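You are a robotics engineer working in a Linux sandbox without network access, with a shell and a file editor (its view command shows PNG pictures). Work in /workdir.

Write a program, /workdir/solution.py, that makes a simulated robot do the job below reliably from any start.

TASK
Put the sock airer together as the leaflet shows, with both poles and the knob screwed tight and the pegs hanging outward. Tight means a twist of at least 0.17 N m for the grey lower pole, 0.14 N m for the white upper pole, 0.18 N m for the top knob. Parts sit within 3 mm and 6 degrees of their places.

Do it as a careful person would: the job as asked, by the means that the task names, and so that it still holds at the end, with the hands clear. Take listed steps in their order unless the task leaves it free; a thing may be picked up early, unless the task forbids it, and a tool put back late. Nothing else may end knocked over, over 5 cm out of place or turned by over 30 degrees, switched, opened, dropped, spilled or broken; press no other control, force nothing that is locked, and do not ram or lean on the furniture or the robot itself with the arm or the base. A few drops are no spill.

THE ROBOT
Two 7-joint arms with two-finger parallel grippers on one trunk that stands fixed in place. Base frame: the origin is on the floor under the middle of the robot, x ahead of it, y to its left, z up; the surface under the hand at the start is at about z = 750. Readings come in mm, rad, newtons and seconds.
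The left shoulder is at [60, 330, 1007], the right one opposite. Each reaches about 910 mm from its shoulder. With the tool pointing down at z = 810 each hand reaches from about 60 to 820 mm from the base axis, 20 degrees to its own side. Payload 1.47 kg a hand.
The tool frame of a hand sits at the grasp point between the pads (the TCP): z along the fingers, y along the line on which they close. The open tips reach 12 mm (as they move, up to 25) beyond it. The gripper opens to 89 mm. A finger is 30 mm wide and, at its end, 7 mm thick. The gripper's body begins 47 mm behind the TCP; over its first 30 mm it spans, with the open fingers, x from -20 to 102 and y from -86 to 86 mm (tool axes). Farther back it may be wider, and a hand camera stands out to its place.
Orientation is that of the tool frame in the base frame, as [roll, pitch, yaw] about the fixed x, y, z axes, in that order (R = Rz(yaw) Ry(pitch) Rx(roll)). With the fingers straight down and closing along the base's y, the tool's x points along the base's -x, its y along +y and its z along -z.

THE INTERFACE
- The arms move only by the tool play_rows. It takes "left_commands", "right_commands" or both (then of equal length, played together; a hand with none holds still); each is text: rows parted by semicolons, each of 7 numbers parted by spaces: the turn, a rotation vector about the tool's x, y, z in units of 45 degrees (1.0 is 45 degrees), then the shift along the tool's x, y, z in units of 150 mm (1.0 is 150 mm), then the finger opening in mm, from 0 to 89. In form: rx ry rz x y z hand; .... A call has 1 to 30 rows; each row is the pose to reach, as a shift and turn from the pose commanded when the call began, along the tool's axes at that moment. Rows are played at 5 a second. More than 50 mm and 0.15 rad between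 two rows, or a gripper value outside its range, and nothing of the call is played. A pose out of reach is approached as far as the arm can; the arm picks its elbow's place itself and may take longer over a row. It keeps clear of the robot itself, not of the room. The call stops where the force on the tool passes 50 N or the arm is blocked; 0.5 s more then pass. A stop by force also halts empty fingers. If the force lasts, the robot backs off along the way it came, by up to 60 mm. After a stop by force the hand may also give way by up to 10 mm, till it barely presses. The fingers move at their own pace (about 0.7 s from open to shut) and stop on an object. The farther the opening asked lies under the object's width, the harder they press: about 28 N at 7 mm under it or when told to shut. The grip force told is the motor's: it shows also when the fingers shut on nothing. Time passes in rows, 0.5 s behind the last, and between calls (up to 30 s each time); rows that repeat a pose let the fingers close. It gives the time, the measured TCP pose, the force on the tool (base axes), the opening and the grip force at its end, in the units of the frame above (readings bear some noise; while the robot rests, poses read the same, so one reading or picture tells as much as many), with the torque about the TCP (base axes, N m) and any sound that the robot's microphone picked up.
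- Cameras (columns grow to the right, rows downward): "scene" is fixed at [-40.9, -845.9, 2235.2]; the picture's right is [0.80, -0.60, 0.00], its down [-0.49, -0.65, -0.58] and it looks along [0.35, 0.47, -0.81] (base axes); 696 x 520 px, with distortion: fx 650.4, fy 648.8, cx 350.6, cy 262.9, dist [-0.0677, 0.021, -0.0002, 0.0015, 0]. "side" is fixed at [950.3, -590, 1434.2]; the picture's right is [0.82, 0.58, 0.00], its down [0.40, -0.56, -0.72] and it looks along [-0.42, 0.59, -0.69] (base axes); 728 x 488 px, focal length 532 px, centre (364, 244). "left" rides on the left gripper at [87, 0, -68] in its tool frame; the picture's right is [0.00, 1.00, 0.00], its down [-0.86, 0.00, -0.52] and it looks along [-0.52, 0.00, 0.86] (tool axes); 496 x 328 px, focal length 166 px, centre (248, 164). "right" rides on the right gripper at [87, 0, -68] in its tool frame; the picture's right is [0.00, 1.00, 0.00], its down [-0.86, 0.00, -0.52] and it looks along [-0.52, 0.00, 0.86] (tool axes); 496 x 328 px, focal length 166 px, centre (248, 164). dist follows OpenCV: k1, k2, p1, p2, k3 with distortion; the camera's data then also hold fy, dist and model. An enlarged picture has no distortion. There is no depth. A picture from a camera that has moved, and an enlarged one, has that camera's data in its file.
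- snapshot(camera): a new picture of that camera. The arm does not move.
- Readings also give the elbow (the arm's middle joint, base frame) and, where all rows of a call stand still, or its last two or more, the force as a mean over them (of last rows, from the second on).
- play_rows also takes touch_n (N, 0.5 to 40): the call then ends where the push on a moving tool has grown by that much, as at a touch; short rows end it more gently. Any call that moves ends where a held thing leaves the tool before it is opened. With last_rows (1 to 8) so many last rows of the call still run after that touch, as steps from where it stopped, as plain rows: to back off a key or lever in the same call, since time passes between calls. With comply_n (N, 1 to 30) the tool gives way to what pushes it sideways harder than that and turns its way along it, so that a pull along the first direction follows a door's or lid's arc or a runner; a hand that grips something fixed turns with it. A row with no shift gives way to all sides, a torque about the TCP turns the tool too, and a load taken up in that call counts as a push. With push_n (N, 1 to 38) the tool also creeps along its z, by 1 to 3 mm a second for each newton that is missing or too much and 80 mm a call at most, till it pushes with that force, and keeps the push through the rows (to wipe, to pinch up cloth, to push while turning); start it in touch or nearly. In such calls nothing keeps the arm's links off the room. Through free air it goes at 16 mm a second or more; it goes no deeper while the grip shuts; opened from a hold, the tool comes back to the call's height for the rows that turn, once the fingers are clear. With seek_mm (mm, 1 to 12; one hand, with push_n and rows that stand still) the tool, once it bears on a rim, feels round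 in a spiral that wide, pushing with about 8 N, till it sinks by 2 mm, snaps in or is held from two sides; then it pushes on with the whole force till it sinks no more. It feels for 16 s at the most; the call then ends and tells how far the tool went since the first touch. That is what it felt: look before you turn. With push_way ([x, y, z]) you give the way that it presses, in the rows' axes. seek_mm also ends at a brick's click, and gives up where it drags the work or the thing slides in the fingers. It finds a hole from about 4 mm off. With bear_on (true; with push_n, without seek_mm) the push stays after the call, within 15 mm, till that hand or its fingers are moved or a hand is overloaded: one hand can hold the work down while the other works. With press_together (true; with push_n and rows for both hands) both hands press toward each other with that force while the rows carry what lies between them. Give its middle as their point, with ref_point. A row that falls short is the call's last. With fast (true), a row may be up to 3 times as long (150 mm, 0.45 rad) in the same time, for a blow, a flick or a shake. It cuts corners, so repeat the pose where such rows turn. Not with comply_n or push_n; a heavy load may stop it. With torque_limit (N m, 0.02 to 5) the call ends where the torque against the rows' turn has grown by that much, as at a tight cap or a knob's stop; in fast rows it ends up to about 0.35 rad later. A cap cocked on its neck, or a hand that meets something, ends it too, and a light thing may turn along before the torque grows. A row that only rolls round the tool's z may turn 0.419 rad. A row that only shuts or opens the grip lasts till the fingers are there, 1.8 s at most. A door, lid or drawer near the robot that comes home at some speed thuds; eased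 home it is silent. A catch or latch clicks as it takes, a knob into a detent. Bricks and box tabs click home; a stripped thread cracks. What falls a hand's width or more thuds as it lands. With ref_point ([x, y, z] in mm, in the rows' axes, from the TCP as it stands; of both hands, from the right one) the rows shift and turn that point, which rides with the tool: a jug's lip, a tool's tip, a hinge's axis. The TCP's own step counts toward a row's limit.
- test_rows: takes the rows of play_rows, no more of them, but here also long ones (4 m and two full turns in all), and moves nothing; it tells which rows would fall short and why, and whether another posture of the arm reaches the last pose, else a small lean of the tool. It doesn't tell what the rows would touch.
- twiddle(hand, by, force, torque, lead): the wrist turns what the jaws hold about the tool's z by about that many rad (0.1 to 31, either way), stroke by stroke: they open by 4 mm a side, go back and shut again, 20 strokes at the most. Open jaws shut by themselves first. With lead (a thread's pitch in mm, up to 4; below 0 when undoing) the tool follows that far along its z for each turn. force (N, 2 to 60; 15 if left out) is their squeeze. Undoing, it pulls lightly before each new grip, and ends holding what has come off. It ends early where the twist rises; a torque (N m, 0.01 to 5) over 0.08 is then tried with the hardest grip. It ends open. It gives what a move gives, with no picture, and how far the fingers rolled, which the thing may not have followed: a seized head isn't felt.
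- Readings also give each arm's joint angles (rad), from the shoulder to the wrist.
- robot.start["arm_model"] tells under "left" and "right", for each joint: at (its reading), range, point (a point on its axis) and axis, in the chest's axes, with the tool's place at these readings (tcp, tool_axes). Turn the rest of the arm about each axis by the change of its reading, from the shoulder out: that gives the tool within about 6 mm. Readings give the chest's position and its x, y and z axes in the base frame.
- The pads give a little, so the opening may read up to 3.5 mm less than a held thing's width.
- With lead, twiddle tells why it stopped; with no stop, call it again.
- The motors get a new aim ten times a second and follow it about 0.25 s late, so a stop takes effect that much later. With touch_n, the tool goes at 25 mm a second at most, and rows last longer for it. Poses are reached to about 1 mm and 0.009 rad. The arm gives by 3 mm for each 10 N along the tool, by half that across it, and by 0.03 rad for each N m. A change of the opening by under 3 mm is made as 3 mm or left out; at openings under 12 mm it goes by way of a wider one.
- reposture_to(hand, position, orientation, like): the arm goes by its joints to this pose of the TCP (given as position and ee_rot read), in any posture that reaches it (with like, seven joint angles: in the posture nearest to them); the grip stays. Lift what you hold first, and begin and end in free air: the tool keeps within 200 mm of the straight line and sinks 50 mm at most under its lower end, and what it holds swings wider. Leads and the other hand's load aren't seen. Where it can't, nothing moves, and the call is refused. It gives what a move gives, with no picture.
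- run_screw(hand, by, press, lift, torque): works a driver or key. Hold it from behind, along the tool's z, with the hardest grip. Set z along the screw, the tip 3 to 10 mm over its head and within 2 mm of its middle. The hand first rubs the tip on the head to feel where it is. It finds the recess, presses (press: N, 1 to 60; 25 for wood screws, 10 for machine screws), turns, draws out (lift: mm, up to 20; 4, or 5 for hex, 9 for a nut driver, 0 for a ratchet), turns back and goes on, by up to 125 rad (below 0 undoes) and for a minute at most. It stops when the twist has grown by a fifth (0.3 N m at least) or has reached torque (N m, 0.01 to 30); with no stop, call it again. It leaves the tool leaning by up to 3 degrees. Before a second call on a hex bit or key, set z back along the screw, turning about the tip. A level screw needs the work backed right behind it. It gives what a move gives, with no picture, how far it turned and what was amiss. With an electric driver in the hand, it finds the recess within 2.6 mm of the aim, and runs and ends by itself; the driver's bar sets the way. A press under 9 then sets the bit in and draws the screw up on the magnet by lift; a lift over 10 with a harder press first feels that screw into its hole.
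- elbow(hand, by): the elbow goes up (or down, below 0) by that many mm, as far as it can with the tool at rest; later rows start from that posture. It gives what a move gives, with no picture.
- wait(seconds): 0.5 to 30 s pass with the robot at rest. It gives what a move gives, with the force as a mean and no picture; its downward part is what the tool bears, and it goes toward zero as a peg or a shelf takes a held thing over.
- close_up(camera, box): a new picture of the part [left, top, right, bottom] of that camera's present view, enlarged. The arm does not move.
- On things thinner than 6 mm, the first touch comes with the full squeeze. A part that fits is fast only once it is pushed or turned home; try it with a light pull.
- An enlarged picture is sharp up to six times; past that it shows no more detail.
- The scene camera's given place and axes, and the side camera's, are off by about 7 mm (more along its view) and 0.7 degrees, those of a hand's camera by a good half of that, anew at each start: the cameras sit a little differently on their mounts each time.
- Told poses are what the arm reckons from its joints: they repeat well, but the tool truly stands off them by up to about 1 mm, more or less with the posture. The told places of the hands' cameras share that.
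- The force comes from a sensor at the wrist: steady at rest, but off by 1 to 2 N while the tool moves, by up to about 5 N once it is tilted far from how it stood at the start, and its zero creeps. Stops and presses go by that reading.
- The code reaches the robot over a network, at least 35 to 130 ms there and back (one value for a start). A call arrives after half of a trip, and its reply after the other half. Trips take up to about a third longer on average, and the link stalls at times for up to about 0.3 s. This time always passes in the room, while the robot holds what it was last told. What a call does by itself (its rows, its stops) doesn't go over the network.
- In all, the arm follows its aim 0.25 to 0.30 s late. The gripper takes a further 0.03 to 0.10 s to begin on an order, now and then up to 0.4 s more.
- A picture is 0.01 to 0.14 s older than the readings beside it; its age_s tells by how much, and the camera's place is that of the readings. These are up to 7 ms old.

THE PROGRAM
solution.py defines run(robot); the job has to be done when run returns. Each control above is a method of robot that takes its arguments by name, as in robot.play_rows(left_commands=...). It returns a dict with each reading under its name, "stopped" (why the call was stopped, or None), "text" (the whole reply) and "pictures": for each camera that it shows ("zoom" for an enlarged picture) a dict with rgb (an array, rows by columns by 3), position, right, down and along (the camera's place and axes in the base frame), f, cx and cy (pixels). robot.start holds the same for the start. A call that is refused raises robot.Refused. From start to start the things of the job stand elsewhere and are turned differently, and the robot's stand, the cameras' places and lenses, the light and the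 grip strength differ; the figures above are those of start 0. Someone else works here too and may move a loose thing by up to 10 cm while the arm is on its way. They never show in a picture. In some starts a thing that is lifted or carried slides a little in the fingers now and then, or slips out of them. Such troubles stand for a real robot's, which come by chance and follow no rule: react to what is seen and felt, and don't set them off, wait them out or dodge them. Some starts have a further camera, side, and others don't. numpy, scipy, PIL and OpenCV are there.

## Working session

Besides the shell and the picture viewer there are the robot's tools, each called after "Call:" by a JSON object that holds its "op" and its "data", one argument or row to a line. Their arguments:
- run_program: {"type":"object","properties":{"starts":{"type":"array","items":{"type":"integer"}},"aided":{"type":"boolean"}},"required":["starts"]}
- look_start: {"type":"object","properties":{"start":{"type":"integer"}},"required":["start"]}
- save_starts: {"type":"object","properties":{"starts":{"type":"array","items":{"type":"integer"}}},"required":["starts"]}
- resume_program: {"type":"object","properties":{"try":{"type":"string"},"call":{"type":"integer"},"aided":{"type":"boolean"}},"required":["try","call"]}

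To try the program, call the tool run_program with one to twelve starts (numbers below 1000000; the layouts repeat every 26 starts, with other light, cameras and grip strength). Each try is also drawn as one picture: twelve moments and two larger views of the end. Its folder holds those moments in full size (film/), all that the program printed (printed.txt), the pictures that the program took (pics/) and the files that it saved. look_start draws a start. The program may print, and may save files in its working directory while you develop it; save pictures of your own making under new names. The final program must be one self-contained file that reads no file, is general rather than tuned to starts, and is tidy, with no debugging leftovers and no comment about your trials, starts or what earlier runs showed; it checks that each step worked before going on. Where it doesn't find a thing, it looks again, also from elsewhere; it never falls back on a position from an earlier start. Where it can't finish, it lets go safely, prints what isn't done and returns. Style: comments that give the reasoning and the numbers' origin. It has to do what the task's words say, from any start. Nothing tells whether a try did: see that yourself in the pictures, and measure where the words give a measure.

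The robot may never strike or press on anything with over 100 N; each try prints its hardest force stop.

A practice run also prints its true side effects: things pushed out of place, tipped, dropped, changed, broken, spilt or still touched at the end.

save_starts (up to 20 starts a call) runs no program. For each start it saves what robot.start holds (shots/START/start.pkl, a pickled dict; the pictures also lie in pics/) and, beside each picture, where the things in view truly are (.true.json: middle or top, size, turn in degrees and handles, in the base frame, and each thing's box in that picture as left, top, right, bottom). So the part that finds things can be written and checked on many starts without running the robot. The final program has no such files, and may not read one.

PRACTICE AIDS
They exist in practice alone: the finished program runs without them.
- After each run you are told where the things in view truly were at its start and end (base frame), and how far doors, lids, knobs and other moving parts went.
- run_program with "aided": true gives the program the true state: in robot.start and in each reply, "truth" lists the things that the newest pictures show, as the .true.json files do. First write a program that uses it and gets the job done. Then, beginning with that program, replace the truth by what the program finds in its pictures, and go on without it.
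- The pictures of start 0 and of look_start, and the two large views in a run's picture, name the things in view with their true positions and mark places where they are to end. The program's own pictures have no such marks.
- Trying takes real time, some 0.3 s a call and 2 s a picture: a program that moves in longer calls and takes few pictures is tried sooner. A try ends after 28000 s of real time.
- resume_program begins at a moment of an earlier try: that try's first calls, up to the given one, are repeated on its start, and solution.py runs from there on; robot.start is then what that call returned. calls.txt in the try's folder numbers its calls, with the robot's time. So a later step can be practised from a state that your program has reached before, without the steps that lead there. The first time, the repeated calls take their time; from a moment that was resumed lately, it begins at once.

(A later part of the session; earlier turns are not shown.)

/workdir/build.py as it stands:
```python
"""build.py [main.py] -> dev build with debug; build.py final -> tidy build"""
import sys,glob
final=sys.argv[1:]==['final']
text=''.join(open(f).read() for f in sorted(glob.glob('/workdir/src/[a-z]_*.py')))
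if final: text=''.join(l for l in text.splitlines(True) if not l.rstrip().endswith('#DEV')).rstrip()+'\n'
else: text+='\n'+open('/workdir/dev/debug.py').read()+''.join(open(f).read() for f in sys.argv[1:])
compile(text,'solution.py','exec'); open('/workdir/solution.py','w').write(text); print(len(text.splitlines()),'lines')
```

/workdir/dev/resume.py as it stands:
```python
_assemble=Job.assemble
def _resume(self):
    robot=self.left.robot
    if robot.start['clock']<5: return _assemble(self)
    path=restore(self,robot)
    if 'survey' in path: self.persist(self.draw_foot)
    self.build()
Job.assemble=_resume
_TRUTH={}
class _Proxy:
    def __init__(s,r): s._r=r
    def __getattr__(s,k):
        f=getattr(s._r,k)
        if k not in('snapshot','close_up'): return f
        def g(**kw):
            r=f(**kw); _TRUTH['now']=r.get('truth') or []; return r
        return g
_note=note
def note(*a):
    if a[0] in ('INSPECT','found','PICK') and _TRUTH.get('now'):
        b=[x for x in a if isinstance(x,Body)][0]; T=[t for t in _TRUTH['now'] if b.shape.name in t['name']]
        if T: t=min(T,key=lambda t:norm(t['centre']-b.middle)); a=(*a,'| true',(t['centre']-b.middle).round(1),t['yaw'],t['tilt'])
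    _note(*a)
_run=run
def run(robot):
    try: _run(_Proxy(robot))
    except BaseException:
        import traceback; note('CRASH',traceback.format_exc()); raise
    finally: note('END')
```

```bash
cd /workdir && cat src/g_survey.py src/h_handle.py
```

```text
# ----------------------------------------------------------------------------------------
# Finding things.
# ----------------------------------------------------------------------------------------
FLAT = (1e-4, 1e-4, 0.1, 10, 10, 0.4)       # how a thing that stands on the table is free to move
FINE = (6, 4, 3, 2, 1.5, 1, 0.7)            # mm within which edges are looked for, round by round
# Shares of a shape's edges that are found: about 0.9 where it is, under 0.5 where it is not.
SURE, LIKELY, DOUBTFUL = 0.88, 0.7, 0.55


def white_balance(rgb):
    """Gains that turn the table grey: it makes up most of the pixels that are nearly so."""
    pixels = rgb[40:200, 100:400].reshape(-1, 3).astype(float) + 1
    pixels = pixels[(pixels.min(1) > 0.72 * pixels.max(1)) & (pixels.mean(1) > min(60, np.median(pixels)))]
    return 1 / np.median(pixels / pixels.mean(1)[:, None], 0) if len(pixels) else 1.0


def find_flat(shape, views, low, high, yaws=(0,), step=6.0, others=()):
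    """The likeliest place of a thing that stands on the table."""
    lies = [shift(z=TABLE_Z) @ turn(yaw * DEG * Z) for yaw in yaws]
    guesses = [Body(shape, T) for _, T in sweep(shape, lies, views, low, high, others, step, most=3)]
    for body in guesses:
        fit([body], views, {body: FLAT}, (12, 9, 6, 4, 3, 2), others)
    return max(guesses, key=lambda body: body.quality)


def lies_of(shape, fallen):
    """How a part may rest, at a height halfway between the table's and a board's."""
    turns = [np.eye(4), turn(np.pi * X)][:1 + fallen] * (shape is not ARM)
    if fallen and shape not in (DISH, DISC):
        turns += [turn(yaw * DEG * Z) @ turn(k * np.pi / 2 * X)
                  for yaw in range(0, 360, 12) for k in (1, -1)[:1 + (shape is ARM)]]
    return [shift(z=TABLE_Z + BOARD_THICK / 2 - Body(shape, T).lowest) @ T for T in (T @ pose(-shape.middle) for T in turns)]


def shakes_of(shape):
    """Changes of pose from which a fit is begun anew, in case it has settled on the wrong edges."""
    yaws = {HUB: range(0, 60, 10), PEG: (0, 30, -30, 60, -60)}.get(shape, [0])
    spins = [about(shape.middle, turn(yaw * DEG * Z)) for yaw in yaws]
    return spins + [T for way in (Z, -Z, X, -X, Y, -Y) for T in (about(shape.middle, turn(8 / shape.radius * way)), pose(5 * way))]


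class Survey(Scene):
    def measure(self, body, views, starts=None, slack=None):
        """Fits one body, from as many of the starts as it takes, and gives the fit's quality.
        Of fits that are about equally good, that from the earliest start counts.

        Views from a single station hardly tell depth, so there the body stays near its start.
        """
        slack = slack or ((0.15, 5) if len({view.station for view in views}) > 1 else (0.005, 0.3))
        others = [other for other in self.things + self.held
                  if other is not body and norm(other.middle - body.middle) < other.shape.radius + 200]
        results = []
        for body.T in starts or [body.T @ shake for shake in shakes_of(body.shape)]:
            results.append((fit([body], views, {body: slack}, FINE, others), body.T))
            if body.quality > SURE + 0.06 * (body.shape is HUB):        # its outline fits at any turn
                break
        best = max(quality for quality, _ in results)
        body.quality, body.T = next(result for result in results if result[0] > best - (0.04 if body.shape is not HUB else 1e-6))
        return body.quality

    def measure_flat(self, body, views):
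        """Fits a loose part by sliding and turning it as it lies, and gives the fit's quality."""
        ground = Frame(pose(body.middle))
        body.ride_on(ground)
        fit([body], views, {ground: (0.005, 0.005, 0.1, 10, 10, 0.1)}, FINE, self.things)
        body.ride_on(None)
        return body.quality

    def lay_down(self, body, views):
        """Takes a part into the list of loose ones. Its height, which pictures tell least well, is
        evened to what it lies on."""
        under = body.corners * (1, 1, 0) + (TABLE_Z + BOARD_THICK / 2) * Z
        boarded = np.minimum(self.board.distance(under), self.rack.distance(under)) < 0
        drop = min(body.lowest - TABLE_Z - BOARD_THICK * boarded, key=abs)
        if abs(drop) < 6 and not (body.shape is ARM and body.T[2, 2] > 0.9):
            body.T = shift(z=-drop) @ body.T
            self.measure_flat(body, views)
        self.loose.append(body)
        note("found", body)  #DEV

    def overviews(self, hand, aside=0.0):
        """Views over one hand's half of the table from three places, each with enlarged tiles."""
        views, y = [], (self.board.T[1, 3] + self.rack.T[1, 3]) / 2 - 30
        for x, out, z, lean in ((470, 130, 1100, 14), (620, 280, 1080, 0), (450, 400, 1100, 14)):
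            wide = self.overview(hand, (x - abs(aside) / 2, y + hand.sign * (out + aside), z), lean)
            if wide:
                tiles = [hand.look((x, y + hand.sign * (270 + aside), TABLE_Z), 135) for x in (470, 700)]
                views += filter(None, [wide, *tiles])
        return views

    def find_fixtures(self):
        views, self.fixtures = [], [Body(UNSURVEYED, shift(z=TABLE_Z))]
        for hand in self.hands:
            hand.line(shift(z=max(0, 1090 - hand.T[2, 3])) @ hand.T)
            self.go_home(hand)
        for hand in self.hands:
            hand.gains = white_balance(self.overview(hand, (480, 140 * hand.sign, 1120), 22).rgb)
            views.append(hand.look())
        foot = find_flat(FOOT, views, (400, -300), (850, 300), step=5)
        y = foot.T[1, 3]
        leaflet = find_flat(LEAFLET, views, (650, y - 250), (1000, y + 250), range(-32, 33, 4))
        self.board = find_flat(BOARD, views[:1], (420, y + 150), (750, y + 450), range(-12, 13, 3))
        self.rack = find_flat(RACK, views[1:], (420, y - 350), (750, y - 80), range(-12, 13, 3))
        self.fixtures = [leaflet, self.board, self.rack, Body(TROLLEY, pose(self.board.T[:3, 3])),
                         Body(LAUNDRY, pose(self.rack.T[:3, 3])), *self.fixtures]
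        self.airer.T = pose(foot.T[:3, 3])
        self.fitted = [Body(FOOT, np.eye(4), self.airer)]
        note(foot, *self.fixtures)  #DEV
        return views

    def calibrate(self):
        """Finds how the cameras sit on the hands, from views of the foot and of the fingertips."""
        foot, views, tips = self.fitted[0], [], []
        for hand in self.hands:
            for roll, bearing, lean in ((0, 180, 42), (-100, 130, 35), (-50, 180, 8), (30, 110, 42), (110, 190, 25)):
                for less in (1, 0.7, 0.4):
                    slant = (35 + less * (lean - 35)) * DEG     # 260 mm up, the fingers clear the poles
                    T = gaze(foot.middle, 260 / np.cos(slant), np.pi + hand.sign * less * (bearing - 180) * DEG,
                             slant, hand.sign * roll * less * DEG)
                    if self.visit(hand, T, hand.chain.posture(T, swivels=[0.0]), 12):
                        views += [hand.look(foot.middle, 85), hand.look(foot.middle, 20)]
                        break
            self.overview(hand, foot.middle + (-170, 0, 290), 0)
            for opening, sides in ((30, [0]), (WIDE_OPEN, [-47, 47])):
                hand.fingers(opening)
                seen = [hand.look(apply(hand.T, (0, y, tip_of(opening) - 14)), 26) for y in sides]
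                for view in seen:
                    view.own, view.station = [], Frame(shift(1e4 * (1 + len(tips))))
                    tips.append(Body(fingertips(hand.width), view.station.T))
                views += seen
        free = {hand.mount: (0.005, 2.5) for hand in self.hands} | {self.airer: (1e-4, 1e-4, 1e-4, 10, 10, 0.3)}
        free |= {view.station: STATION_SLACK for view in views if view.own}
        fit([foot, *tips], views, free, (10, 8, 6, 4, 3, 2, 1.5, 1, 1, 0.7))
        note("calibrated", len(views), foot, [round(float(b.quality), 2) for b in tips], *[inv(CAMERA_MOUNT) @ h.mount.T for h in self.hands])  #DEV

    def missing(self, shape):
        return (6 if shape in (ARM, PEG) else 1) - sum(body.shape is shape for body in self.loose + self.fitted + self.held)

    def racked_arm(self, x, views):
        """The best fit of an arm in the rack's notch at x, in which it may have swung and slid."""
        arm = Body(ARM, self.rack.T @ shift(x, 50.5, 27.7 + TABLE_Z - self.rack.T[2, 3]) @ turn(-90 * DEG * Z))
        near = best_views(views, arm.corners)
        for changes in ([about(17 * X, turn(yaw * DEG * Z)) for yaw in (0, 4, -4, 8, -8)], map(shift, (0, 4, -4, 9, -9))):
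            arm = max((Body(ARM, arm.T @ change) for change in changes), key=lambda arm: self.measure_flat(arm, near))
        return arm

    def find(self, shape, views, low, high, fallen=False):
        """Adds the parts of a shape that the views show between low and high (x, y) to the loose ones."""
        low, racked = np.maximum(low, self.rack.T[:2, 3] + TABLE_CORNER - (15, 60)), shape is ARM and not fallen
        if shape is PEG:
            guesses = find_tinted(PEG, views, low, high, self.things, self.missing(PEG) + 1)
        elif racked:
            guesses = [self.racked_arm(x, views) for x in range(-125, 126, 50)]
        else:
            wide = list({view.station: view for view in sorted(views, key=lambda v: -v.f)}.values())
            guesses = [Body(shape, T) for _, T in sweep(shape, lies_of(shape, fallen), wide, low, high,
                                                        self.loose + self.fitted, most=10 if fallen else 4)]
        for body in guesses * (not racked):
            near = best_views(views, body.corners)
            if self.measure(body, near, [body.T]) > 0.4 or shape is ARM:
                self.measure(body, near)
        enough = LIKELY if shape is ARM else DOUBTFUL       # wood grain gives a straight bar half of its edges
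        for body in sorted(guesses, key=lambda body: -body.quality):
            alone = all(other.distance(body.middle[None])[0] > 1 and body.gap(other, 1) > -3.5
                        for other in self.loose + self.fitted)
            if body.quality > enough and body.lowest > TABLE_Z - 6 and alone and self.missing(shape):
                self.lay_down(body, best_views(views, body.corners))

    def take_stock(self, hand, shapes, aside=0.0, fallen=False):
        """Looks for parts all over one hand's half of the table."""
        views, fixture = self.overviews(hand, aside), self.board if hand is self.left else self.rack
        fit([fixture], [view for view in views if view.f < 1.2 * FOCAL], {fixture: FLAT}, (9, 6, 4, 3, 2, 1))
        for shape in shapes:
            self.find(shape, views, fixture.middle[:2] - (230, 310), fixture.middle[:2] + (340, 310), fallen)

    def look_for(self, shape, spot, span):
        """Looks for a part within span of a spot, from three sides."""
        spot = np.array([*spot[:2], TABLE_Z + 15])
        views = self.look_round(self.hands_for(spot)[0], spot, span + shape.radius, 3, 190 + span, spread=40)
        for fallen in (False, True)[:1 + (shape is not PEG)]:
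            if len(views) > 1 and self.missing(shape):
                self.find(shape, views, spot[:2] - span, spot[:2] + span, fallen)

    def search(self, shape):
        """Looks for a part all over the table, then again from elsewhere."""
        for aside, hand in itertools.product((0, -90, 70), self.hands[::-1 if shape in (ARM, PEG) else 1]):
            self.take_stock(hand, [shape], aside, fallen=aside != 0)
            if any(body.shape is shape for body in self.loose):
                return
        raise Trouble(f"the {shape.name} is nowhere to be seen")

    def lose(self, body):
        """Strikes a part from the scene, as it is not where it was thought to be."""
        note("LOST", body)  #DEV
        self.last_seen.append((body.shape, body.middle))
        self.loose, self.fitted = ([other for other in bodies if other is not body] for bodies in (self.loose, self.fitted))
        for hand in self.hands:
            hand.held = None if hand.held is body else hand.held

    def refit_airer(self, views, blockers=()):
        """Follows the airer, which may have slid a little, and its hub, which turns freely at first.
        It counts as there if one of its parts shows clearly. White edges are easily mistaken, while
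        of the foot little but a dark stud on a dark ground shows under the dish."""
        blockers = [*blockers, *self.fitted, *self.held]
        wheel = [body for body in self.fitted if body.shape in (HUB, ARM)]
        start, results = shift(z=TABLE_Z - self.airer.T[2, 3]) @ self.airer.T, []
        for yaw in sorted(range(-30, 31, 5), key=abs) if wheel else ():
            self.airer.T = start @ turn(yaw * DEG * Z)
            results.append((fit(wheel, views, {self.airer: FLAT}, (6, 4, 2, 1.5, 1), blockers) - abs(yaw) / 1000, self.airer.T))
            if results[-1][0] > (0.75 if wheel[2:] else 0.92):
                break
        self.airer.T = max(results, key=lambda result: result[0], default=(0, start))[1]
        parts = [body for body in self.fitted if body.shape is not PEG]
        fit(parts, views, {self.airer: FLAT}, FINE[3:] if wheel else FINE, blockers)
        found = any(body.quality > (0.4 if body.shape is FOOT else LIKELY if body.shape.tint == "white" else DOUBTFUL)
                    for body in parts)
        if not found:
            self.airer.T = start
        note("airer", found, self.airer.T, len(results), [round(float(b.quality), 2) for b in parts])  #DEV
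        return found

    def find_airer(self):
        """Finds the airer anew by its foot, from high enough to clear it wherever it stands."""
        middle, far = self.airer.T[:3, 3], round(320 + self.fitted[-1].middle[2] - TABLE_Z)
        for span, hand in itertools.product((130, 260), self.hands[::1 if middle[1] > 0 else -1]):
            views = self.look_round(hand.other if hand.held else hand, middle, span + 40, 3, far, self.fitted,
                                    leans=(12, 30), spread=30)
            if views:
                foot = find_flat(FOOT, views, middle[:2] - span, middle[:2] + span, step=4)
                self.airer.T = shift(*foot.T[:2, 3] - self.airer.T[:2, 3]) @ self.airer.T
                if self.refit_airer(views):
                    return
        self.airer.T = pose(middle, self.airer.T[:3, :3])
        raise Trouble("the airer is not to be seen")


# ----------------------------------------------------------------------------------------
# Handling: taking, passing and setting down.
# ----------------------------------------------------------------------------------------
HOVER = 45.0        # the last mm before a grasp are gone straight, by feel
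TOUCH = 6.0         # N: well over the 1 to 2 N by which the force is off while the tool moves


class Handling(Survey):
    def access(self, hand, T, width, ways, part=None, need=1.0, spares=(12, 7, 4)):
        """Whether the hand can shut on a part or open at T, coming and going along the ways.

        Gives the widest opening that is clear and the joints at the first way's far end, or None.
        """
        obstacles = [body for body in self.bodies if body is not part]
        shut = [Body(gripper(round(width)), pose(share * way) @ T) for way in ways for share in (0.25, 0.5, 1)]
        if not hand.chain.may_reach(T) or self.gap([Body(shut[0].shape, T), *shut], obstacles, 3, need) < need:
            return None
        for spare in spares:
            opening = min(WIDE_OPEN, round(width + 2 * spare))
            movers = [Body(gripper(opening), T @ shift(z=-back)) for back in (0, 10, 25, HOVER)]
            if self.gap(movers, obstacles + [part] * bool(part), 3, need) >= need:
                q = hand.chain.posture(*[pose(way) @ T for way in ways], T)
                if q is None or min(self.limb_gap(hand, joints, False) for joints in (q, hand.chain.solve(T, q))) < 8:
                    return None
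                return opening, q
        return None

    def reach(self, hand, T, opening, q):
        """Travels to T with that opening, by way of home if the fingers have no room for it where they are."""
        if self.gap([Body(gripper(opening), hand.T)], self.obstacles(hand)) < 5:
            self.go_home(hand)
        hand.fingers(opening)
        self.travel(hand, T, q)

    def untried(self, T):
        return not any(close(T, other, 8, 0.25) for other in self.misses)

    def picks(self, body, spare=10):
        """The ways worth trying to take a part where it lies: cost, hand, grasp and tool pose."""
        skews = (0, 0.2, -0.2) if body.shape is PEG else (0,)       # a peg rolls that far as the pads shut on it
        for grasp, spin in itertools.product(grasps_of(body.shape), spins_of(body.shape)):
            square = body.world @ spin @ grasp.T
            for skew, hand in itertools.product(skews, self.hands) if square[2, 2] < -0.55 else ():
                T = shift(z=11 * abs(skew)) @ square @ about(tip_of(grasp.width) * Z, turn(skew * X))
                outward = T[:3, 3] - hand.shoulder
                if hand.chain.may_reach(T, spare) and (not skew or grasp.width < 15) and self.untried(T):
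                    awkward = angle(T[:3, 2], -Z) + 0.1 * angle(T[:2, 0], outward[:2]) ** 2 + 8 * abs(skew)
                    yield grasp.cost + awkward + max(0, -hand.sign * T[1, 3]) / 100, hand, grasp, T

    def close_on(self, hand, T, grasp, body):
        """Goes the last way to T by feel and shuts the fingers; backs off if the part is not between them."""
        opening, began = hand.opening, T @ shift(z=5 - HOVER)
        stopped = hand.line(began, touch_n=TOUCH) or hand.line(T, 4, touch_n=TOUCH)
        if stopped and apart(hand.T, T)[0] < 3:     # the tips have met what the part lies on
            stopped = hand.line(hand.T @ shift(z=-1))
        if not stopped:
            hand.fingers(0)
        if stopped or not max(1.5, grasp.width - 5) < hand.width < grasp.width + 6:
            width = hand.width
            hand.fingers(opening)
            hand.line(began, 10)
            self.misses.append(T)
            raise Trouble(f"the fingers {'met something' if stopped else f'shut to {width} mm'} at the {body.shape.name}")
        body.ride_on(hand)
        hand.held, hand.grasp = body, grasp

    def pick(self, hand, body, grasp, T, opening, q):
        note("PICK", hand.side, body, "w", grasp.width, "cost", grasp.cost, grasp.final, T, opening)  #DEV
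        self.reach(hand, T @ shift(z=-HOVER), opening, q)
        # It may have been moved meanwhile. Its height is known, so one picture tells where it is.
        relative = inv(body.T) @ T
        quality = self.measure_flat(body, [hand.look(body.middle, body.shape.radius + 5)])
        moved = (body.T @ relative - T)[:3, 3]
        note("hover", quality, moved)  #DEV
        try:
            if quality < DOUBTFUL or norm(moved) > 5:
                raise Trouble(f"the {body.shape.name} is not where it was")
            self.close_on(hand, body.T @ relative if body.shape in (ARM, PEG) else pose(moved) @ T, grasp, body)
        except Trouble:
            self.lose(body)
            raise
        self.loose.remove(body)
        # The pads centre and square what they shut on.
        planned = min((inv(spin @ grasp.T) for spin in spins_of(body.shape)), key=lambda T: apart(T, body.T)[1])
        starts = [planned, body.T]
        stopped = hand.line(shift(z=15) @ hand.aim, 3, touch_n=12) or hand.line(shift(z=HOVER - 15) @ hand.aim, 10)
        if stopped:
            raise Trouble(f"lifting the {body.shape.name} was stopped: {stopped}")
        self.check_held(hand, starts)

    def ways_out(self, body):
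        """The free ways for a part to slide, those first that leave most room for the fingers."""
        others = [other for other in self.bodies if other is not body]
        picks = sorted(self.picks(body, -60), key=lambda pick: pick[0])[:90:3]

        def free(way):
            path = [Body(body.shape, pose(share * way + 4 * Z) @ body.world) for share in (0.3, 0.6, 1)]
            inward = self.edge_distance(body.middle + way) >= min(45, self.edge_distance(body.middle))
            return inward and self.gap(path, others, 1) >= 0

        def gain(way):
            hands = [Body(gripper(min(WIDE_OPEN, round(grasp.width + 14))), pose(way + 3 * Z) @ T)
                     for _, hand, grasp, T in picks if hand.chain.may_reach(pose(way + HOVER * Z) @ T, 10)]
            return sum(self.gap([hand], others, 5, 3) > 3 for hand in hands) - norm(way) / 20 - way[0] / 200

        ways = [far * (self.rack.T @ turn(yaw * DEG * Z))[:3, 0] for far in (20, 35, 55, 80) for yaw in range(0, 360, 30)]
        return sorted(filter(free, ways), key=gain, reverse=True)

    def drag_out(self, body):
        """Slides a part that the fingers cannot get round into the open, and tells whether there was a way to.
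        The shut fingertips push it from behind, or for want of room draw it along under them."""
        middle = apply(body.world, (17, 0, -5) if body.shape is PEG else body.shape.middle)     # a peg, by its clip
        top = middle + 99 * Z * (1 - body.entry(middle + 99 * Z, middle[None], 0)[0])
        tools = list(itertools.product((15, 25, 40, 0), (0, 0.3, 0.6), self.hands_for(top), (90, -90, 0, 45, -45)))
        for way, (back, lean, hand, yaw) in itertools.product(self.ways_out(body)[:12], tools):
            toward = unit((top - self.airer.T[:3, 3] if lean > 0.5 else hand.shoulder - top) * (1, 1, 0))
            T = pose(top - back * unit(way)) @ turn(lean * cross(Z, toward)) @ turn(yaw * DEG * Z) @ DOWN @ shift(z=-tip_of(0))
            T = shift(z=top[2] + (-4 if back else 3) - Body(gripper(0), T).lowest) @ T
            way = way + max(0, back - 10) * unit(way)
            if self.untried(T) and (access := self.access(hand, T, 0, [-HOVER * T[:3, 2], way], body, spares=[0])):
                note("DRAG", hand.side, body, way, T, back)  #DEV
                self.misses.append(T)
                self.reach(hand, T @ shift(z=-HOVER), *access)
                stopped = hand.line(T, 4, touch_n=TOUCH)
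                if back and not stopped:
                    hand.line(pose(way) @ T, 3, touch_n=TOUCH)
                elif stopped or hand.line(T @ shift(z=12), 1, touch_n=3):
                    hand.line(pose(way) @ hand.aim, 3, push_n=4)
                hand.line(hand.T @ shift(z=-HOVER), 10)
                return True
        return False

    def check_held(self, hand, starts=()):
        """Measures how a part sits in the fingers. The hand's own camera sees the plane in which
        it may slide edge-on, so it can only confirm; if it does not, the other hand has to look."""
        body = hand.held
        before, starts = body.T, [*starts, body.T]
        views = [hand.look(body.middle, body.shape.radius + 8)]
        if self.measure(body, views, starts) < LIKELY:
            body.T, shown = before, shift(440, 40 * hand.sign, 1060 + body.shape.radius / 2) @ DOWN
            self.visit(hand, shown, hand.chain.posture(shown), 15)
            middle, views = apply(hand.T, tip_of(hand.width) * Z), [hand.look(body.middle, body.shape.radius + 8)]
            views += self.look_round(hand.other, middle, 1.6 * body.shape.radius, 2, 280, [body], views, leans=(50, 70))
            starts += [starts[0] @ shake for shake in shakes_of(body.shape)]
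            if body.shape.tint in ("orange", "teal", "blue"):
                starts += [inv(hand.T) @ T for _, T in carve(body.shape, views, middle, 0.7 * body.shape.radius, self.things)]
            pivots = [about(tip_of(hand.width) * Z, turn(a * DEG * Y)) @ before for a in (25, -25, 45, -45, 70, -70)]
            self.measure(body, views, starts + pivots)
        note("held", body.quality, len(views), inv(before) @ body.T)  #DEV
        if body.quality < DOUBTFUL:
            body.T = before
            self.set_down(hand)
            raise Trouble(f"how the {body.shape.name} sits in the fingers is not to be seen")

    def let_go(self, hand, opening, carrier=None):
        """Opens the fingers, by a little first so as not to flick the part, and backs off."""
        if hand.held and hand.held.carrier is hand:
            hand.held.ride_on(carrier)
        hand.held = None
        hand.fingers(min(opening, hand.width + 8))
        hand.aim = hand.T
        hand.fingers(opening)
        hand.line(hand.aim @ shift(z=-HOVER), 10)

    def meeting(self, giver, given, taken):
        """Where the part is best passed on, above the airer's top: its pose, and each arm's joints; or None."""
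        taker = giver.other
        if norm(given.pads - taken.pads) < 15 or any(
                Body(gripper(min(WIDE_OPEN, round(given.width + more))), given.T).gap(
                    Body(gripper(min(WIDE_OPEN, round(taken.width + 20 - more))), taken.T), 5) < 4 for more in (0, 20)):
            return None
        middle = (given.pads + taken.pads) / 2
        facing = swing(given.T[:3, 2] - taken.T[:3, 2], -giver.sign * Y) @ pose(-middle)
        x, y = self.airer.T[:2, 3]
        poses = [shift(x + 20, y / 2 + aside, 1050) @ turn(yaw * DEG * Z) @ turn(roll * DEG * Y) @ facing
                 for aside in (-90, 0) for yaw in (0, 25, -25) for roll in range(0, 360, 30)]
        ahead = unit(0.4 * X - Z)
        for P in sorted(poses, key=lambda P: -round(apply(P, middle + given.T[:3, 2] + taken.T[:3, 2]) @ ahead - apply(P, middle) @ ahead, 1))[:36]:
            A, B = P @ given.T, P @ taken.T
            qa = giver.chain.posture(A, A @ shift(z=-HOVER))
            qb = None if qa is None else taker.chain.posture(B @ shift(z=-HOVER), B)
            if qb is not None:
                limbs = giver.chain.limbs(qa)[:, None] - taker.chain.limbs(taker.chain.solve(B, qb))
                hands = [Body(gripper(WIDE_OPEN), T) for T in (A, B)]
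                if min((norm(limbs) - LIMB_RADII - LIMB_RADII[:, None]).min(), self.gap(hands, self.bodies),
                       self.limb_gap(giver, qa, False), self.limb_gap(taker, qb, False)) > 20:
                    return P, qa, qb
        return None

    def hand_over(self, giver, taken, P, qa, qb):
        body, taker = giver.held, giver.other
        note("PASS", giver.side, body.shape.name, "to w", taken.width, taken.T, taken.final, P)  #DEV
        if self.hand_gap(giver, qa, 25) < 25:
            self.go_home(taker)
        self.travel(giver, P @ inv(body.T), qa)
        self.reach(taker, P @ taken.T @ shift(z=-HOVER), min(WIDE_OPEN, round(taken.width + 20)), qb)
        before = body.T
        self.measure(body, [hand.look(body.middle, body.shape.radius + 5) for hand in (taker, giver)])
        note("passing", body.quality, inv(before) @ body.T)  #DEV
        if body.quality < DOUBTFUL or apart(before, body.T)[1] > 0.35:
            raise Trouble(f"the {body.shape.name} has shifted in the fingers")
        self.close_on(taker, body.world @ taken.T, taken, body)
        self.let_go(giver, giver.width + 20)
        body.T = inv(taken.T)
        self.check_held(taker)

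    def set_down(self, hand):
        """Lowers what the hand holds onto a free spot, upright if it can stand, and lets go."""
        body = hand.held
        tools = [turn(yaw * DEG * Z) @ DOWN for yaw in range(-90, 91, 45)]
        upright = [spin @ inv(body.T) for spin in spins_of(body.shape)[::2]] * (body.shape not in (ARM, PEG))
        spots = lattice(self.rack.T[:2, 3] - (130, 160), self.board.T[:2, 3] + (130, 260), 20).reshape(-1, 2)
        spots = spots[np.argsort(norm(spots - hand.home[:2, 3] - (130, 0)))]
        for group, spot in itertools.product((upright, tools), spots):
            around = circle(12) * (body.shape.radius + 5) + (*spot, TABLE_Z)
            under, over = (np.min([other.distance(around + z * Z) for other in self.bodies], 0) for z in (4, 14))
            if over.min() < 5 or under.min() < 0 <= under.max():
                continue
            for tool in group:
                placed = Body(body.shape, tool @ body.T)
                T = shift(*spot - placed.middle[:2], TABLE_Z + BOARD_THICK * (under.min() < 0) + 4 - placed.lowest) @ tool
                if access := self.access(hand, T, hand.width, [HOVER * Z, -HOVER * T[:3, 2]]):
                    note("SET DOWN", hand.side, body.shape.name, T)  #DEV
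                    self.travel(hand, shift(z=HOVER) @ T, access[1])
                    hand.line(shift(z=-30) @ T, 2, touch_n=4)
                    self.let_go(hand, access[0])
                    return self.lose(body)
        raise Trouble(f"there is no room to set the {body.shape.name} down")
```

```bash
cd /workdir && cat src/d_robot.py src/e_scene.py src/f_grasps.py; ls dev/layouts; cat dev/mock_more.py 2>/dev/null
```

```text
# ----------------------------------------------------------------------------------------
# The robot: kinematics, and one hand with its camera.
# ----------------------------------------------------------------------------------------
DOWN = pose(R=np.diag([1.0, -1, -1]))       # fingers down, camera on the side away from the robot
CAMERA_MOUNT = frame_zy((86.6, 0, -67.5), (-0.5178, 0, 0.8555), (-0.8555, 0, -0.5178))
LOOKING_DOWN = frame_zy((0, 0, 0), -Z, -X) @ inv(CAMERA_MOUNT)
PICTURE, FOCAL = np.array([496, 328]), 166.1
# Balls that enclose an arm: column, shoulder, upper arm, elbow, forearm, wrist, flange.
LIMB_RADII = np.array([75, 75, 110, 85, 75, 80, 115, 85, 75, 65, 65, 65, 70, 85, 65, 55, 50])
WIDE_OPEN = 89


class Trouble(Exception):
    """A step went wrong; a new attempt may mend it."""


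def camera_of(picture):
    axes = Rotation.from_matrix(np.column_stack([picture[key] for key in ("right", "down", "along")]))
    return pose(picture["position"], axes.as_matrix())


class Chain:
    """An arm's kinematics, from the model that the robot gives at the start."""

    def __init__(self, start, side):
        model = start["arm_model"][side]
        chest = pose(start["chest position"], np.transpose(start["chest axes"]))
        self.at, self.range = np.array(model["at"]), np.array(model["range"])
        self.points, self.axes = apply(chest, model["point"]), unit(model["axis"] @ chest[:3, :3].T)
        tool = chest @ pose(model["tcp"], np.transpose(model["tool_axes"]))
        self.tool = frame_zy(tool[:3, 3], tool[:3, 2], tool[:3, 1])

    def forward(self, q):
        """The tool's pose, and a point and the direction of each joint's axis."""
        R, t, points, axes = np.eye(3), np.zeros(3), np.empty((7, 3)), np.empty((7, 3))
        for i, vector in enumerate(self.axes * (q - self.at)[:, None]):
            points[i], axes[i] = R @ self.points[i] + t, R @ self.axes[i]
            R = R @ cv2.Rodrigues(vector)[0]
            t = points[i] - R @ self.points[i]
        return pose(t, R) @ self.tool, points, axes

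    def limbs(self, q):
        """The middles of the balls that enclose the arm."""
        T, points, axes = self.forward(q)
        shoulder, upper, elbow, wrist = points[[1, 2, 3, 5]]
        fore = wrist + axes[4] * (axes[4] @ (elbow - wrist))
        return np.vstack([shoulder - np.outer((180, 90), Z), shoulder + np.outer((0, 0.35, 0.6, 0.85), upper - shoulder),
                          elbow, fore + np.outer(np.arange(7) / 6, wrist - fore), apply(T, np.outer((-260, -205, -160), Z))])

    def solve(self, T, q):
        """Damped Newton steps from q. The third joint stays, which keeps the elbow's side."""
        for _ in range(30):
            now, points, axes = self.forward(q)
            spin = cv2.Rodrigues(T[:3, :3] @ now[:3, :3].T)[0][:, 0]
            error = np.concatenate([(T - now)[:3, 3] / 300, spin])
            if np.abs(error).max() < 3e-4:
                return q
            J = np.vstack([cross(axes, now[:3, 3] - points).T / 300, axes.T]) * (1, 1, 0, 1, 1, 1, 1)
            step = J.T @ np.linalg.solve(J @ J.T + 1e-3 * np.eye(6), error)
            q = q + step * min(1, 0.6 / np.abs(step).max())
        return None

    def easy(self, q):
        """Whether rows can be trusted there: off the stops, with the elbow and wrist not straight."""
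        return (q is not None and (q > self.range[:, 0] + 0.15).all() and (q < self.range[:, 1] - 0.15).all()
                and 0.6 < q[3] < 2.85 and 0.3 < abs(q[5]) < 2.7)

    def may_reach(self, T, spare=0.0):
        """A quick test: the wrist, 250 mm behind the TCP, is at most 725 mm from the shoulder."""
        return math.dist(T[:3, 3] - 250 * T[:3, 2], self.points[1]) < 725 - spare

    def posture(self, T, *then, swivels=(0.0, 0.8, -0.8)):
        """Easy joint angles for T, from which the poses then are reached as well; or None."""
        if not all(map(self.may_reach, (T, *then))):
            return None
        wrist = apply(T, -250 * Z) - self.points[1]
        bearing = np.arctan2(wrist[1], wrist[0]) * self.axes[0, 2]
        for swivel in swivels:
            q = self.solve(T, np.array([bearing - swivel / 2, 0.1, swivel, 1.7, 0, 1.2, 0]))
            if q is not None:
                q[[4, 6]] = wrap(q[[4, 6]])
                if self.easy(q) and all(self.easy(self.solve(other, q)) for other in then):
                    return q
        return None


class Hand(Frame):
    """T is the tool's pose as measured, aim the one commanded, from which rows are reckoned."""

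    def __init__(self, robot, side):
        super().__init__(np.eye(4))
        self.robot, self.side, self.sign = robot, side, 1 if side == "left" else -1
        self.chain, self.mount, self.gains = Chain(robot.start, side), Frame(CAMERA_MOUNT), 1.0
        self.shoulder = self.chain.points[1]
        self.home = shift(350, 440 * self.sign, 1080) @ turn(0.3 * self.sign * Z) @ DOWN
        self.home_joints = self.chain.posture(self.home)
        self.other = self.held = self.grasp = None
        self.read(robot.start)
        self.aim, self.opening = self.T, min(self.width, WIDE_OPEN)
        if side not in robot.start.get("pictures", {}): self.told_mount = CAMERA_MOUNT; return  #DEV
        self.told_mount = inv(self.T) @ camera_of(robot.start["pictures"][side])

    def read(self, reply):
        position, rot, self.q, self.force, self.torque = (
            np.array(reply[f"{self.side}_{key}"], float)
            for key in ("position", "ee_rot", "joint angles", "force", "wrist_torque"))
        T = pose(position, Rotation.from_euler("xyz", rot).as_matrix())
        if np.abs(T - self.T).max() > 0.15:
            self.station = None
        self.T, self.width = T, reply[self.side + "_grip_width"]
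        self.body, self.limbs = Body(gripper(round(self.width)), T), self.chain.limbs(self.q)

    @contextlib.contextmanager
    def supposed(self, q):
        """For planning: within this, the arm counts as standing at those joint angles."""
        real = self.q, self.T, self.body, self.limbs
        self.q, self.T, self.limbs = q, self.chain.forward(q)[0], self.chain.limbs(q)
        self.body = Body(self.body.shape, self.T)
        yield
        self.q, self.T, self.body, self.limbs = real

    def call(self, control, aim=None, **arguments):
        reply = getattr(self.robot, control)(**arguments)
        self.read(reply)
        self.other.read(reply)
        short = aim is None or reply["stopped"] or "push_n" in arguments or "out of reach" in reply["text"]
        self.aim = self.T if short else aim
        trace(self, control, arguments, reply)  #DEV
        return reply

    def play(self, poses, opening=None, **options):
        """Plays the poses as rows, and tells why they were stopped, if they were."""
        self.opening = self.opening if opening is None else np.clip(opening, 0, WIDE_OPEN)
        steps = [inv(self.aim) @ T for T in poses]
        rows = [(*turn_of(D) / (45 * DEG), *D[:3, 3] / 150, self.opening) for D in steps]
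        options[self.side + "_commands"] = ";".join(" ".join(f"{v:.5f}" for v in row) for row in rows)
        return self.call("play_rows", poses[-1], **options)["stopped"]

    def line(self, T, step=40.0, **options):
        """Goes straight to T by rows of at most step mm and 0.14 rad."""
        far, turned = apart(self.aim, T)
        n = int(max(far / step, turned / 0.14)) + 1
        poses = [between(self.aim, T, (i + 1) / n) for i in range(n)]
        for i in range(0, n, 30):
            if stopped := self.play(poses[i:i + 30], **options):
                return stopped
        return None

    def fingers(self, opening):
        return self.play([self.aim], opening)

    def trim(self, T, **options):
        """Goes to T and takes out what the arm falls short; not all at once, as the readings are noisy."""
        stopped = self.line(T @ inv(self.T) @ self.aim, **options)
        for share in (0.7, 0.5, 0.5):
            if not stopped and not close(shift(z=(T - self.T)[2, 3] * 0.7) @ self.T, T, 0.4, 0.007):
                stopped = self.line(between(self.aim, T @ inv(self.T) @ self.aim, share), **options)

    def swing_to(self, q):
        """Goes straight in the joints, in pieces short enough that the tool's arc is never refused."""
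        for joints in np.linspace(self.q, q, int(np.abs(q - self.q)[:6].max() / 0.8) + 2)[1:]:
            T = self.chain.forward(joints)[0]
            try:
                stopped = self.call("reposture_to", T, hand=self.side, position=T[:3, 3].tolist(), like=joints.tolist(),
                                    orientation=Rotation.from_matrix(T[:3, :3]).as_euler("xyz").tolist())["stopped"]
            except self.robot.Refused:
                note("refused", T[:3, 3], self.q, joints, sys.exc_info()[1])  #DEV
                stopped = next(filter(None, (self.line(self.chain.forward(part)[0], touch_n=15)
                                             for part in np.linspace(self.q, joints, 5)[1:])), None)
            if stopped:
                return stopped
        return None

    def look(self, point=None, radius=0.0):
        """The camera's whole view, or the part round a point enlarged; None if that is out of view."""
        half = 1.0
        if point is not None:
            c = apply(inv(self.T @ self.mount.T), point)
            pixel = PICTURE / 2 + FOCAL * c[:2] / max(c[2], 1)
            if not (0 < pixel[0] < PICTURE[0] and 0 < pixel[1] < PICTURE[1]):
                return None
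            half = max(FOCAL * radius * norm(c) / c[2] ** 2 / PICTURE[1], 1 / 12)      # sharp up to six times
        if half > 0.45:
            picture = self.robot.snapshot(camera=self.side)["pictures"][self.side]
        else:
            pixel = np.clip(pixel, half * PICTURE, (1 - half) * PICTURE)
            box = np.r_[pixel - half * PICTURE, pixel + half * PICTURE].round().astype(int).tolist()
            picture = self.robot.close_up(camera=self.side, box=box)["pictures"]["zoom"]
        told = camera_of(picture) @ inv(self.told_mount)
        if not (self.station and close(told, self.station.T, 1.2, 0.004)):
            # The tool's and the camera's told poses are both noisy. Their mean is better, unless the arm has crept.
            self.station = Frame(between(told, self.T, 0.5 * close(told, self.T, 2, 0.006)))
        fingers = Body(gripper(round(self.width), whole=False), np.eye(4), self.station)
        view = View(picture, self.station, self.mount, self.gains, [fingers, self.other.body])
        keep(self, picture, view)  #DEV
        return view


def gaze(point, far, bearing, lean, roll=0.0):
    """The tool pose whose camera looks at point from that far and that bearing, lean off the vertical.

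    At roll 0 the hand stays on the robot's side of the camera, where its joints are easiest.
    """
    way = -np.array([np.cos(bearing) * np.sin(lean), np.sin(bearing) * np.sin(lean), np.cos(lean)])
    return pose(point - far * way) @ swing(-Z, way) @ turn(roll * Z) @ LOOKING_DOWN


@functools.cache
def gazes(far, lean):
    return [gaze(np.zeros(3), far, bearing * DEG, lean * DEG, roll * DEG) for bearing in range(0, 360, 30) for roll in range(0, 360, 60)]


# ----------------------------------------------------------------------------------------
# The scene: what stands where, and how the hands get about in it and look at it.
# ----------------------------------------------------------------------------------------
class Scene:
    def __init__(self, robot):
        self.left, self.right = self.hands = Hand(robot, "left"), Hand(robot, "right")
        self.left.other, self.right.other = self.right, self.left
        self.fixtures, self.loose, self.fitted = [], [], []
        self.last_seen = []                 # the shapes and places of parts that have gone missing
        self.misses = []                    # tool poses at which a grasp has failed
        self.random = np.random.default_rng(0)
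        self.airer = Frame(np.eye(4))       # the foot's middle; it turns with the hub

    @property
    def bodies(self):
        return self.fixtures + self.loose + self.fitted

    @property
    def things(self):
        """The bodies, less those that only stand for room to keep out of."""
        return [body for body in self.bodies if body.shape.tint]

    @property
    def held(self):
        return [hand.held for hand in self.hands if hand.held]

    def hands_for(self, point):
        """Both hands, that on the point's side of the airer first."""
        return self.hands[::1 if point[1] > self.airer.T[1, 3] else -1]

    def edge_distance(self, point):
        """How far a point lies within the table's near edges."""
        return min(point[:2] - self.rack.T[:2, 3] - TABLE_CORNER)

    def obstacles(self, hand, but=()):
        """All that a hand may meet or that may block its view, the other hand included."""
        return [body for body in (*self.bodies, hand.other.body, hand.other.held) if body and body not in but]

    # -- clearance --
    @staticmethod
    def gap(movers, obstacles, far=30.0, enough=-1.0):
        """The least distance of the movers from the table and the obstacles; the search ends under enough."""
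        gap = min(far, *(mover.lowest - TABLE_Z for mover in movers))
        for mover, body in itertools.product(movers, obstacles):
            if gap < enough:
                break
            gap = min(gap, mover.gap(body, max(gap, 1.0)))
        return gap

    def limb_gap(self, hand, q, with_other=True):
        limbs = hand.chain.limbs(q)
        large = [body for body in self.bodies if body.shape.radius > 40] + [hand.other.body] * with_other
        gaps = [limbs[:, 2] - TABLE_Z + 1e3 * (limbs[:, 0] < 200)] + [body.distance(limbs, 200) for body in large]
        if with_other:
            theirs, mine = hand.other.limbs, Body(hand.body.shape, hand.chain.forward(q)[0])
            gaps += [(norm(limbs[:, None] - theirs) - LIMB_RADII).min(1), mine.distance(theirs, 200)]
        return (np.min(gaps, 0) - LIMB_RADII).min()

    def hand_gap(self, hand, q, far, with_other=True, enough=-1.0):
        """The clearance of an arm, its hand and what that holds at these joint angles."""
        T = hand.chain.forward(q)[0]
        movers = [Body(hand.body.shape, T)] + ([Body(hand.held.shape, T @ hand.held.T)] if hand.held else [])
        gap = self.gap(movers, self.obstacles(hand) if with_other else self.bodies, far, enough)
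        return gap if gap < enough else min(gap, self.limb_gap(hand, q, with_other))

    # -- getting about --
    def route(self, hand, T, q, with_other=True, detours=0):
        """The joint angles at the ends of legs that lead to T, each straight in the joints; or None.

        At either end the hand rises no more than it must: straight up, slanting away from the
        airer, or out to its own side. In between it goes straight, by its home, or by a random detour.
        """
        ends = [(end, joints, self.hand_gap(hand, joints, 25, with_other)) for end, joints in ((hand.T, hand.q), (T, q))]
        rises = [(0, 0, 0), (30, 0, 90)] + [(up, up * slant, 0) for up in (50, 110, 180, 270) for slant in (0, 0.5)]
        vias = [hand.home_joints, *filter(hand.chain.easy, (hand.q + q) / 2 + self.random.normal(0, 0.5, (detours, 7)))]

        @functools.cache
        def stop(end, rise):
            if end is None:
                return vias[rise]
            place, joints, _ = ends[end]
            away, inward = (unit(way * (1, 1, 0)) for way in ((place - self.airer.T)[:3, 3], hand.shoulder - place[:3, 3]))
            for back in (0, 60, 140) if any(rise) else ():
                raised = pose(rise @ np.array([Z, away, hand.sign * Y]) + back * inward) @ place
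                for solved in (hand.chain.solve(raised, joints), hand.chain.posture(raised)):
                    if hand.chain.easy(solved):
                        return solved
            return None if any(rise) else joints

        @functools.cache
        def clear(a, b):
            qa, qb = stop(*a), stop(*b)
            if qa is None or qb is None:
                return False
            n = int((apart(*(hand.chain.forward(joints)[0] for joints in (qa, qb)))[0] + 150 * np.abs(qb - qa).max()) / 25) + 2
            for share in sorted(np.arange(1, n + 1) / n, key=lambda share: abs(share - 0.5)):
                joints = qa + (qb - qa) * share
                place = hand.chain.forward(joints)[0]
                # Near an end that is itself cramped, the way need only open out.
                need = min(22, *(gap - 4 + 0.1 * apart(place, end)[0] for end, _, gap in ends))
                if self.hand_gap(hand, joints, 25, with_other, need) < need:
                    return False
            return True

        pairs = sorted(itertools.product(rises, repeat=2), key=lambda pair: np.sum(np.multiply(pair, (1, 2, 1.5))))
        for via, (first, last) in itertools.product([[]] + [[(None, i)] for i in range(len(vias))], pairs):
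            stops = list(dict.fromkeys([(0, rises[0]), (0, first), *via, (1, last), (1, rises[0])]))
            if all(clear(a, b) for a, b in sorted(zip(stops, stops[1:]), key=lambda leg: leg[0][0] != leg[1][0])):
                return [stop(*key) for key in stops[1:]]
        return None

    def follow(self, hand, legs):
        for joints in legs or ():
            if np.abs(joints - hand.q).max() > 0.02 and (stopped := hand.swing_to(joints)):
                raise Trouble(f"the {hand.side} hand was stopped on its way: {stopped}")
        return bool(legs)

    def travel(self, hand, T, q):
        """Takes the hand through free air to T, after sending the other one home if it is in the way."""
        def send_home(which, detours=0):
            return self.follow(which, self.route(which, which.home, which.home_joints, detours=detours))

        free = self.hand_gap(hand, q, 25) >= self.hand_gap(hand, q, 25, False) or hand.other.held
        if free and self.follow(hand, self.route(hand, T, q)):
            return
        for detours in (0, 80):
            if not send_home(hand.other, detours) and send_home(hand, detours):     # they hem each other in
                send_home(hand.other, detours)
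            if self.follow(hand, self.route(hand, T, q, detours=detours)):
                return
        note("no way", hand.T, hand.q, self.hand_gap(hand, hand.q, 25), self.limb_gap(hand, hand.q), T, q, self.hand_gap(hand, q, 25), self.limb_gap(hand, q))  #DEV
        raise Trouble(f"no clear way for the {hand.side} hand")

    def go_home(self, hand):
        self.travel(hand, hand.home, hand.home_joints)

    def visit(self, hand, T, q, need):
        """Travels to T if the hand has need mm of room there and a way to it; tells whether it did."""
        if q is None or self.hand_gap(hand, q, need + 5, False) < need or not self.route(hand, T, q, False):
            return False
        self.travel(hand, T, q)
        return True

    # -- looking --
    def viewpoints(self, hand, point, far=230, apart_from=(), but=(), leans=(12, 30, 45), spread=50):
        """Poses and joints with a clear view of point: the nearest first that are spread degrees off the eyes given."""
        choices = [hand.T] + [pose(point) @ T for more in (0, 70) for lean in leans for T in gazes(far + more, lean)]
        cameras = np.array(choices) @ hand.mount.T
        sights = cameras[:, :3, 3] - point
        crowded = sum(np.maximum(0, spread - angle(sights, eye - point) / DEG) for eye in apart_from)
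        aside = np.maximum(0, angle(-sights, cameras[:, :3, 2]) / DEG - 30) + np.maximum(0, min(leans) - angle(sights, Z) / DEG)
        distance, turned = np.transpose([apart(hand.T, T) for T in choices])
        across = np.maximum(0, 90 - hand.sign * (np.array(choices) @ (0, 0, -250, 1))[:, 1])    # of the wrist
        costs = (12 * (crowded + aside) + 2 * np.maximum(0, norm(sights) - far) + 3 * across
                 + distance / 2 + 70 * turned + 60 * (distance > 1))
        blockers = [body for body in self.obstacles(hand, but) if body.distance(point[None])[0] > 6 or body is hand.other.body]
        for i in np.argsort(costs):
            T, eye = choices[i], cameras[i, :3, 3]
            if not hand.chain.may_reach(T) or (norm(np.linspace(eye, point, 12)[:, None] - hand.other.limbs) < LIMB_RADII).any():
                continue
            if not any(body.hides(eye, point[None], 2).any() for body in (*blockers, Body(gripper(round(hand.width), False), T))):
                q = hand.chain.posture(T, swivels=[0.0]) if i else hand.q
                if not i or q is not None and self.hand_gap(hand, q, 35, enough=30) >= 30:
                    yield T, q

    def look_round(self, hand, point, radius, count, far=230, but=(), seen=(), **more):
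        """Enlarged views of a point from several sides, other than those that it has been seen from."""
        views = []
        for _ in range(count):
            for T, q in itertools.islice(self.viewpoints(hand, point, far, [v.eye for v in (*seen, *views)], but, **more), 25):
                if q is hand.q or self.route(hand, T, q):
                    self.travel(hand, T, q)
                    views += filter(None, [hand.look(point, radius)])
                    break
        return views

    def overview(self, hand, eye, lean):
        """A wide view from about that place, leaning forward by lean degrees; None if there is no getting there."""
        for more in ((0, 0, 0), (30, 0, 0), (0, 0, 40), (-40, 0, 80), (60, 0, 80), (-100, 0, 110)):
            T = gaze(np.add(eye, more), 0, np.pi, lean * DEG)
            if self.visit(hand, T, hand.chain.posture(T), 30):
                return hand.look()
        return None


# ----------------------------------------------------------------------------------------
# The ways to hold each part. A final grasp is one with which the part can be fitted; from
# any other, the part is passed to the other hand.
# ----------------------------------------------------------------------------------------
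class Grasp:
    def __init__(self, T, width, cost=0.0, final=False):
        self.T, self.width, self.cost, self.final = T, width, cost, final
        self.pads = apply(T, (tip_of(width) - 6) * Z)

    def spun(self, spin):
        return Grasp(spin @ self.T, self.width, self.cost, self.final)


@functools.cache
def spins_of(shape):
    """The turns about its axis that make no difference to holding or fitting a part."""
    return [turn(yaw * DEG * Z) for yaw in range(0, 1 if shape in (ARM, PEG) else 360, 20)]


def pinches(point, closing, width, tilts, depth, cost=0.0, final=False, aside=0.0):
    """Grasps from the part's top, tilted about the closing line, with the tips depth beyond point."""
    grasps = []
    for tilt, k in itertools.product(tilts, (1, -1)):
        top = X if closing[2] == 1 else unit(closing * closing[2] - Z)
        approach = apply(turn(closing * tilt * DEG), top)
        tcp = point + approach * (depth - tip_of(width)) + aside * cross(closing, approach)
        grasps.append(Grasp(frame_zy(tcp, approach, k * closing), width, cost, final))
    return grasps


def peg_grasps():
    """A peg lies any way up, so each pair of its faces is tried from all round. The less of
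    the faces the pads cover, the more a grasp costs."""
    faces = (((16.95, -4.5, -40), (16.95, 4.5, -14), X, 9.9, 0.0),      # the jaws, across
             ((12, 0, -40), (21.9, 0, -15), Y, 9.9, 0.0),               # the jaws, as they close
             ((-6.5, 0, 0), (6.5, 0, 16), Y, 13, 0.0),                  # the socket
             ((7.7, -6.5, 0), (7.7, 6.5, 16), X, 28.4, 0.0),            # the socket and the handles
             ((12, 0, 10), (21.9, 0, 18), Y, 16.8, 0.7))                # the handles' ends, on which it can swing
    depths = [(6.5, 0), (3, 0), (-1, 0)] + [(d, k * a) for d, a in ((6.5, 7), (3, 7), (1, 8), (2.5, 12)) for k in (1, -1)]
    grasps = []
    for (low, high, closing, width, cost), (depth, aside) in itertools.product(faces, depths):
        face = lattice(low, high, 1.0).reshape(-1, 3)
        for grasp in pinches(np.add(low, high) / 2, closing, width, np.arange(16) * 22.5, depth, cost, aside=aside):
            x, _, z = apply(inv(grasp.T), face).T
            area = np.sum((np.abs(x) < 15) & (z < tip_of(width)))
            if area > 35 and Body(gripper(width, False), grasp.T).distance(PEG.wire).min() > -0.3:
                grasp.cost += 100 / area
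                grasp.final = bool(grasp.T[2, 2] < -0.3 and area > 60 and not cost)
                grasps.append(grasp)
    return grasps


@functools.cache
def grasps_of(shape):
    if shape is DISH:       # wider than the hand opens: by the wall, which leans out by 14 degrees
        rim = np.array([59.4, 0, 18]), apply(turn(14 * DEG * Y), X), 3
        return pinches(*rim, [0], 11, 0, True) + pinches(*rim, [20, -20], 6, 1, True)
    if shape is LOWER:
        return (pinches(70 * Z, Y, 24, [0], 28, 0, True) + pinches(52 * Z, Y, 24, [25, 45], 12, 0, True)
                + pinches(52 * Z, Y, 24, [70, 90], 9, 0.5, True) + pinches(16 * Z, Y, 24, [90, 115], 8, 0.5))
    if shape is UPPER:      # from straight above, its rod ends 3 mm short of the palm
        return (pinches(64 * Z, Y, 22, [0], 11, 0, True) + pinches(46 * Z, Y, 22, [45], 10, 0, True)
                + pinches(46 * Z, Y, 22, [70, 90], 8, 0.5, True) + pinches(16 * Z, Y, 22, [90, 115], 7, 0.5))
    if shape is HUB:
        return (pinches(28 * Z, Y, 80, [0], 18, 0, True) + pinches(20 * Z, Y, 80, [20, 40], 8, 0.5, True)
                + pinches(14 * Z, Y, 80, [135, 180], 0, 1) + pinches(np.array([-28, 0, 14]), Z, 28, [0], 6, 2))
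    if shape is DISC:       # by the boss, or across the plate
        return (pinches(16 * Z, Y, 28, [0], 10, 0, True) + pinches(11 * Z, Y, 28, [10, 20, 35], 2.5, 0.5, True, 9)
                + pinches(2 * Z, Y, 68, [180], 6, 1))
    if shape is KNOB:
        return (pinches(20 * Z, Y, 30.4, [0], 15, 0, True) + pinches(12 * Z, Y, 30.4, [10, 20, 35], 4, 0.5, True, 8)
                + pinches(5 * Z, Y, 30.4, [90], 10, 1, False, 12) + pinches(0 * Z, Y, 30.4, [180], 8, 1)
                + pinches(20 * Z, Y, 30.4, [0], 8, 1, True))
    if shape is ARM:        # across the bar, between the rack's two rails; if it has fallen, by the bar's ends
        return [*(grasp for x, tilts, depth, cost in ((42, [0], 8, 0), (42, [20, -20, 35, -35], 8, 0.3), (50, [0, 25, -25], 8, 1))
                  for grasp in pinches(np.array([x, 0, 5]), Y, 8, tilts, depth, cost, True)),
                *(grasp for x in (21, 77) for grasp in pinches(np.array([x, 0, 4.9]), Z, 9.8, [90, -90], 2, 2))]
    return peg_grasps()


0.pkl
1.pkl
10.pkl
11.pkl
4.pkl
```

```bash
cd /workdir && python build.py dev/resume.py && (python dev/mock.py 0 > /tmp/m0.txt 2>&1 & python dev/mock.py 4 > /tmp/m4.txt 2>&1; wait); tail -n 12 /tmp/m0.txt /tmp/m4.txt
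```

```text
2191 lines
==> /tmp/m0.txt <==
Not done: the hub is not where it was. Still to fit: 1 x hub, 6 x arm, 1 x lock disc, 1 x knob, 6 x peg. The threads have not had their last check.
mock 0 done: clock 483 calls 346 cpu 51

==> /tmp/m4.txt <==
Not done: the hub is not where it was. Still to fit: 1 x hub, 6 x arm, 1 x lock disc, 1 x knob, 6 x peg. The threads have not had their last check.
mock 4 done: clock 475 calls 333 cpu 100
```

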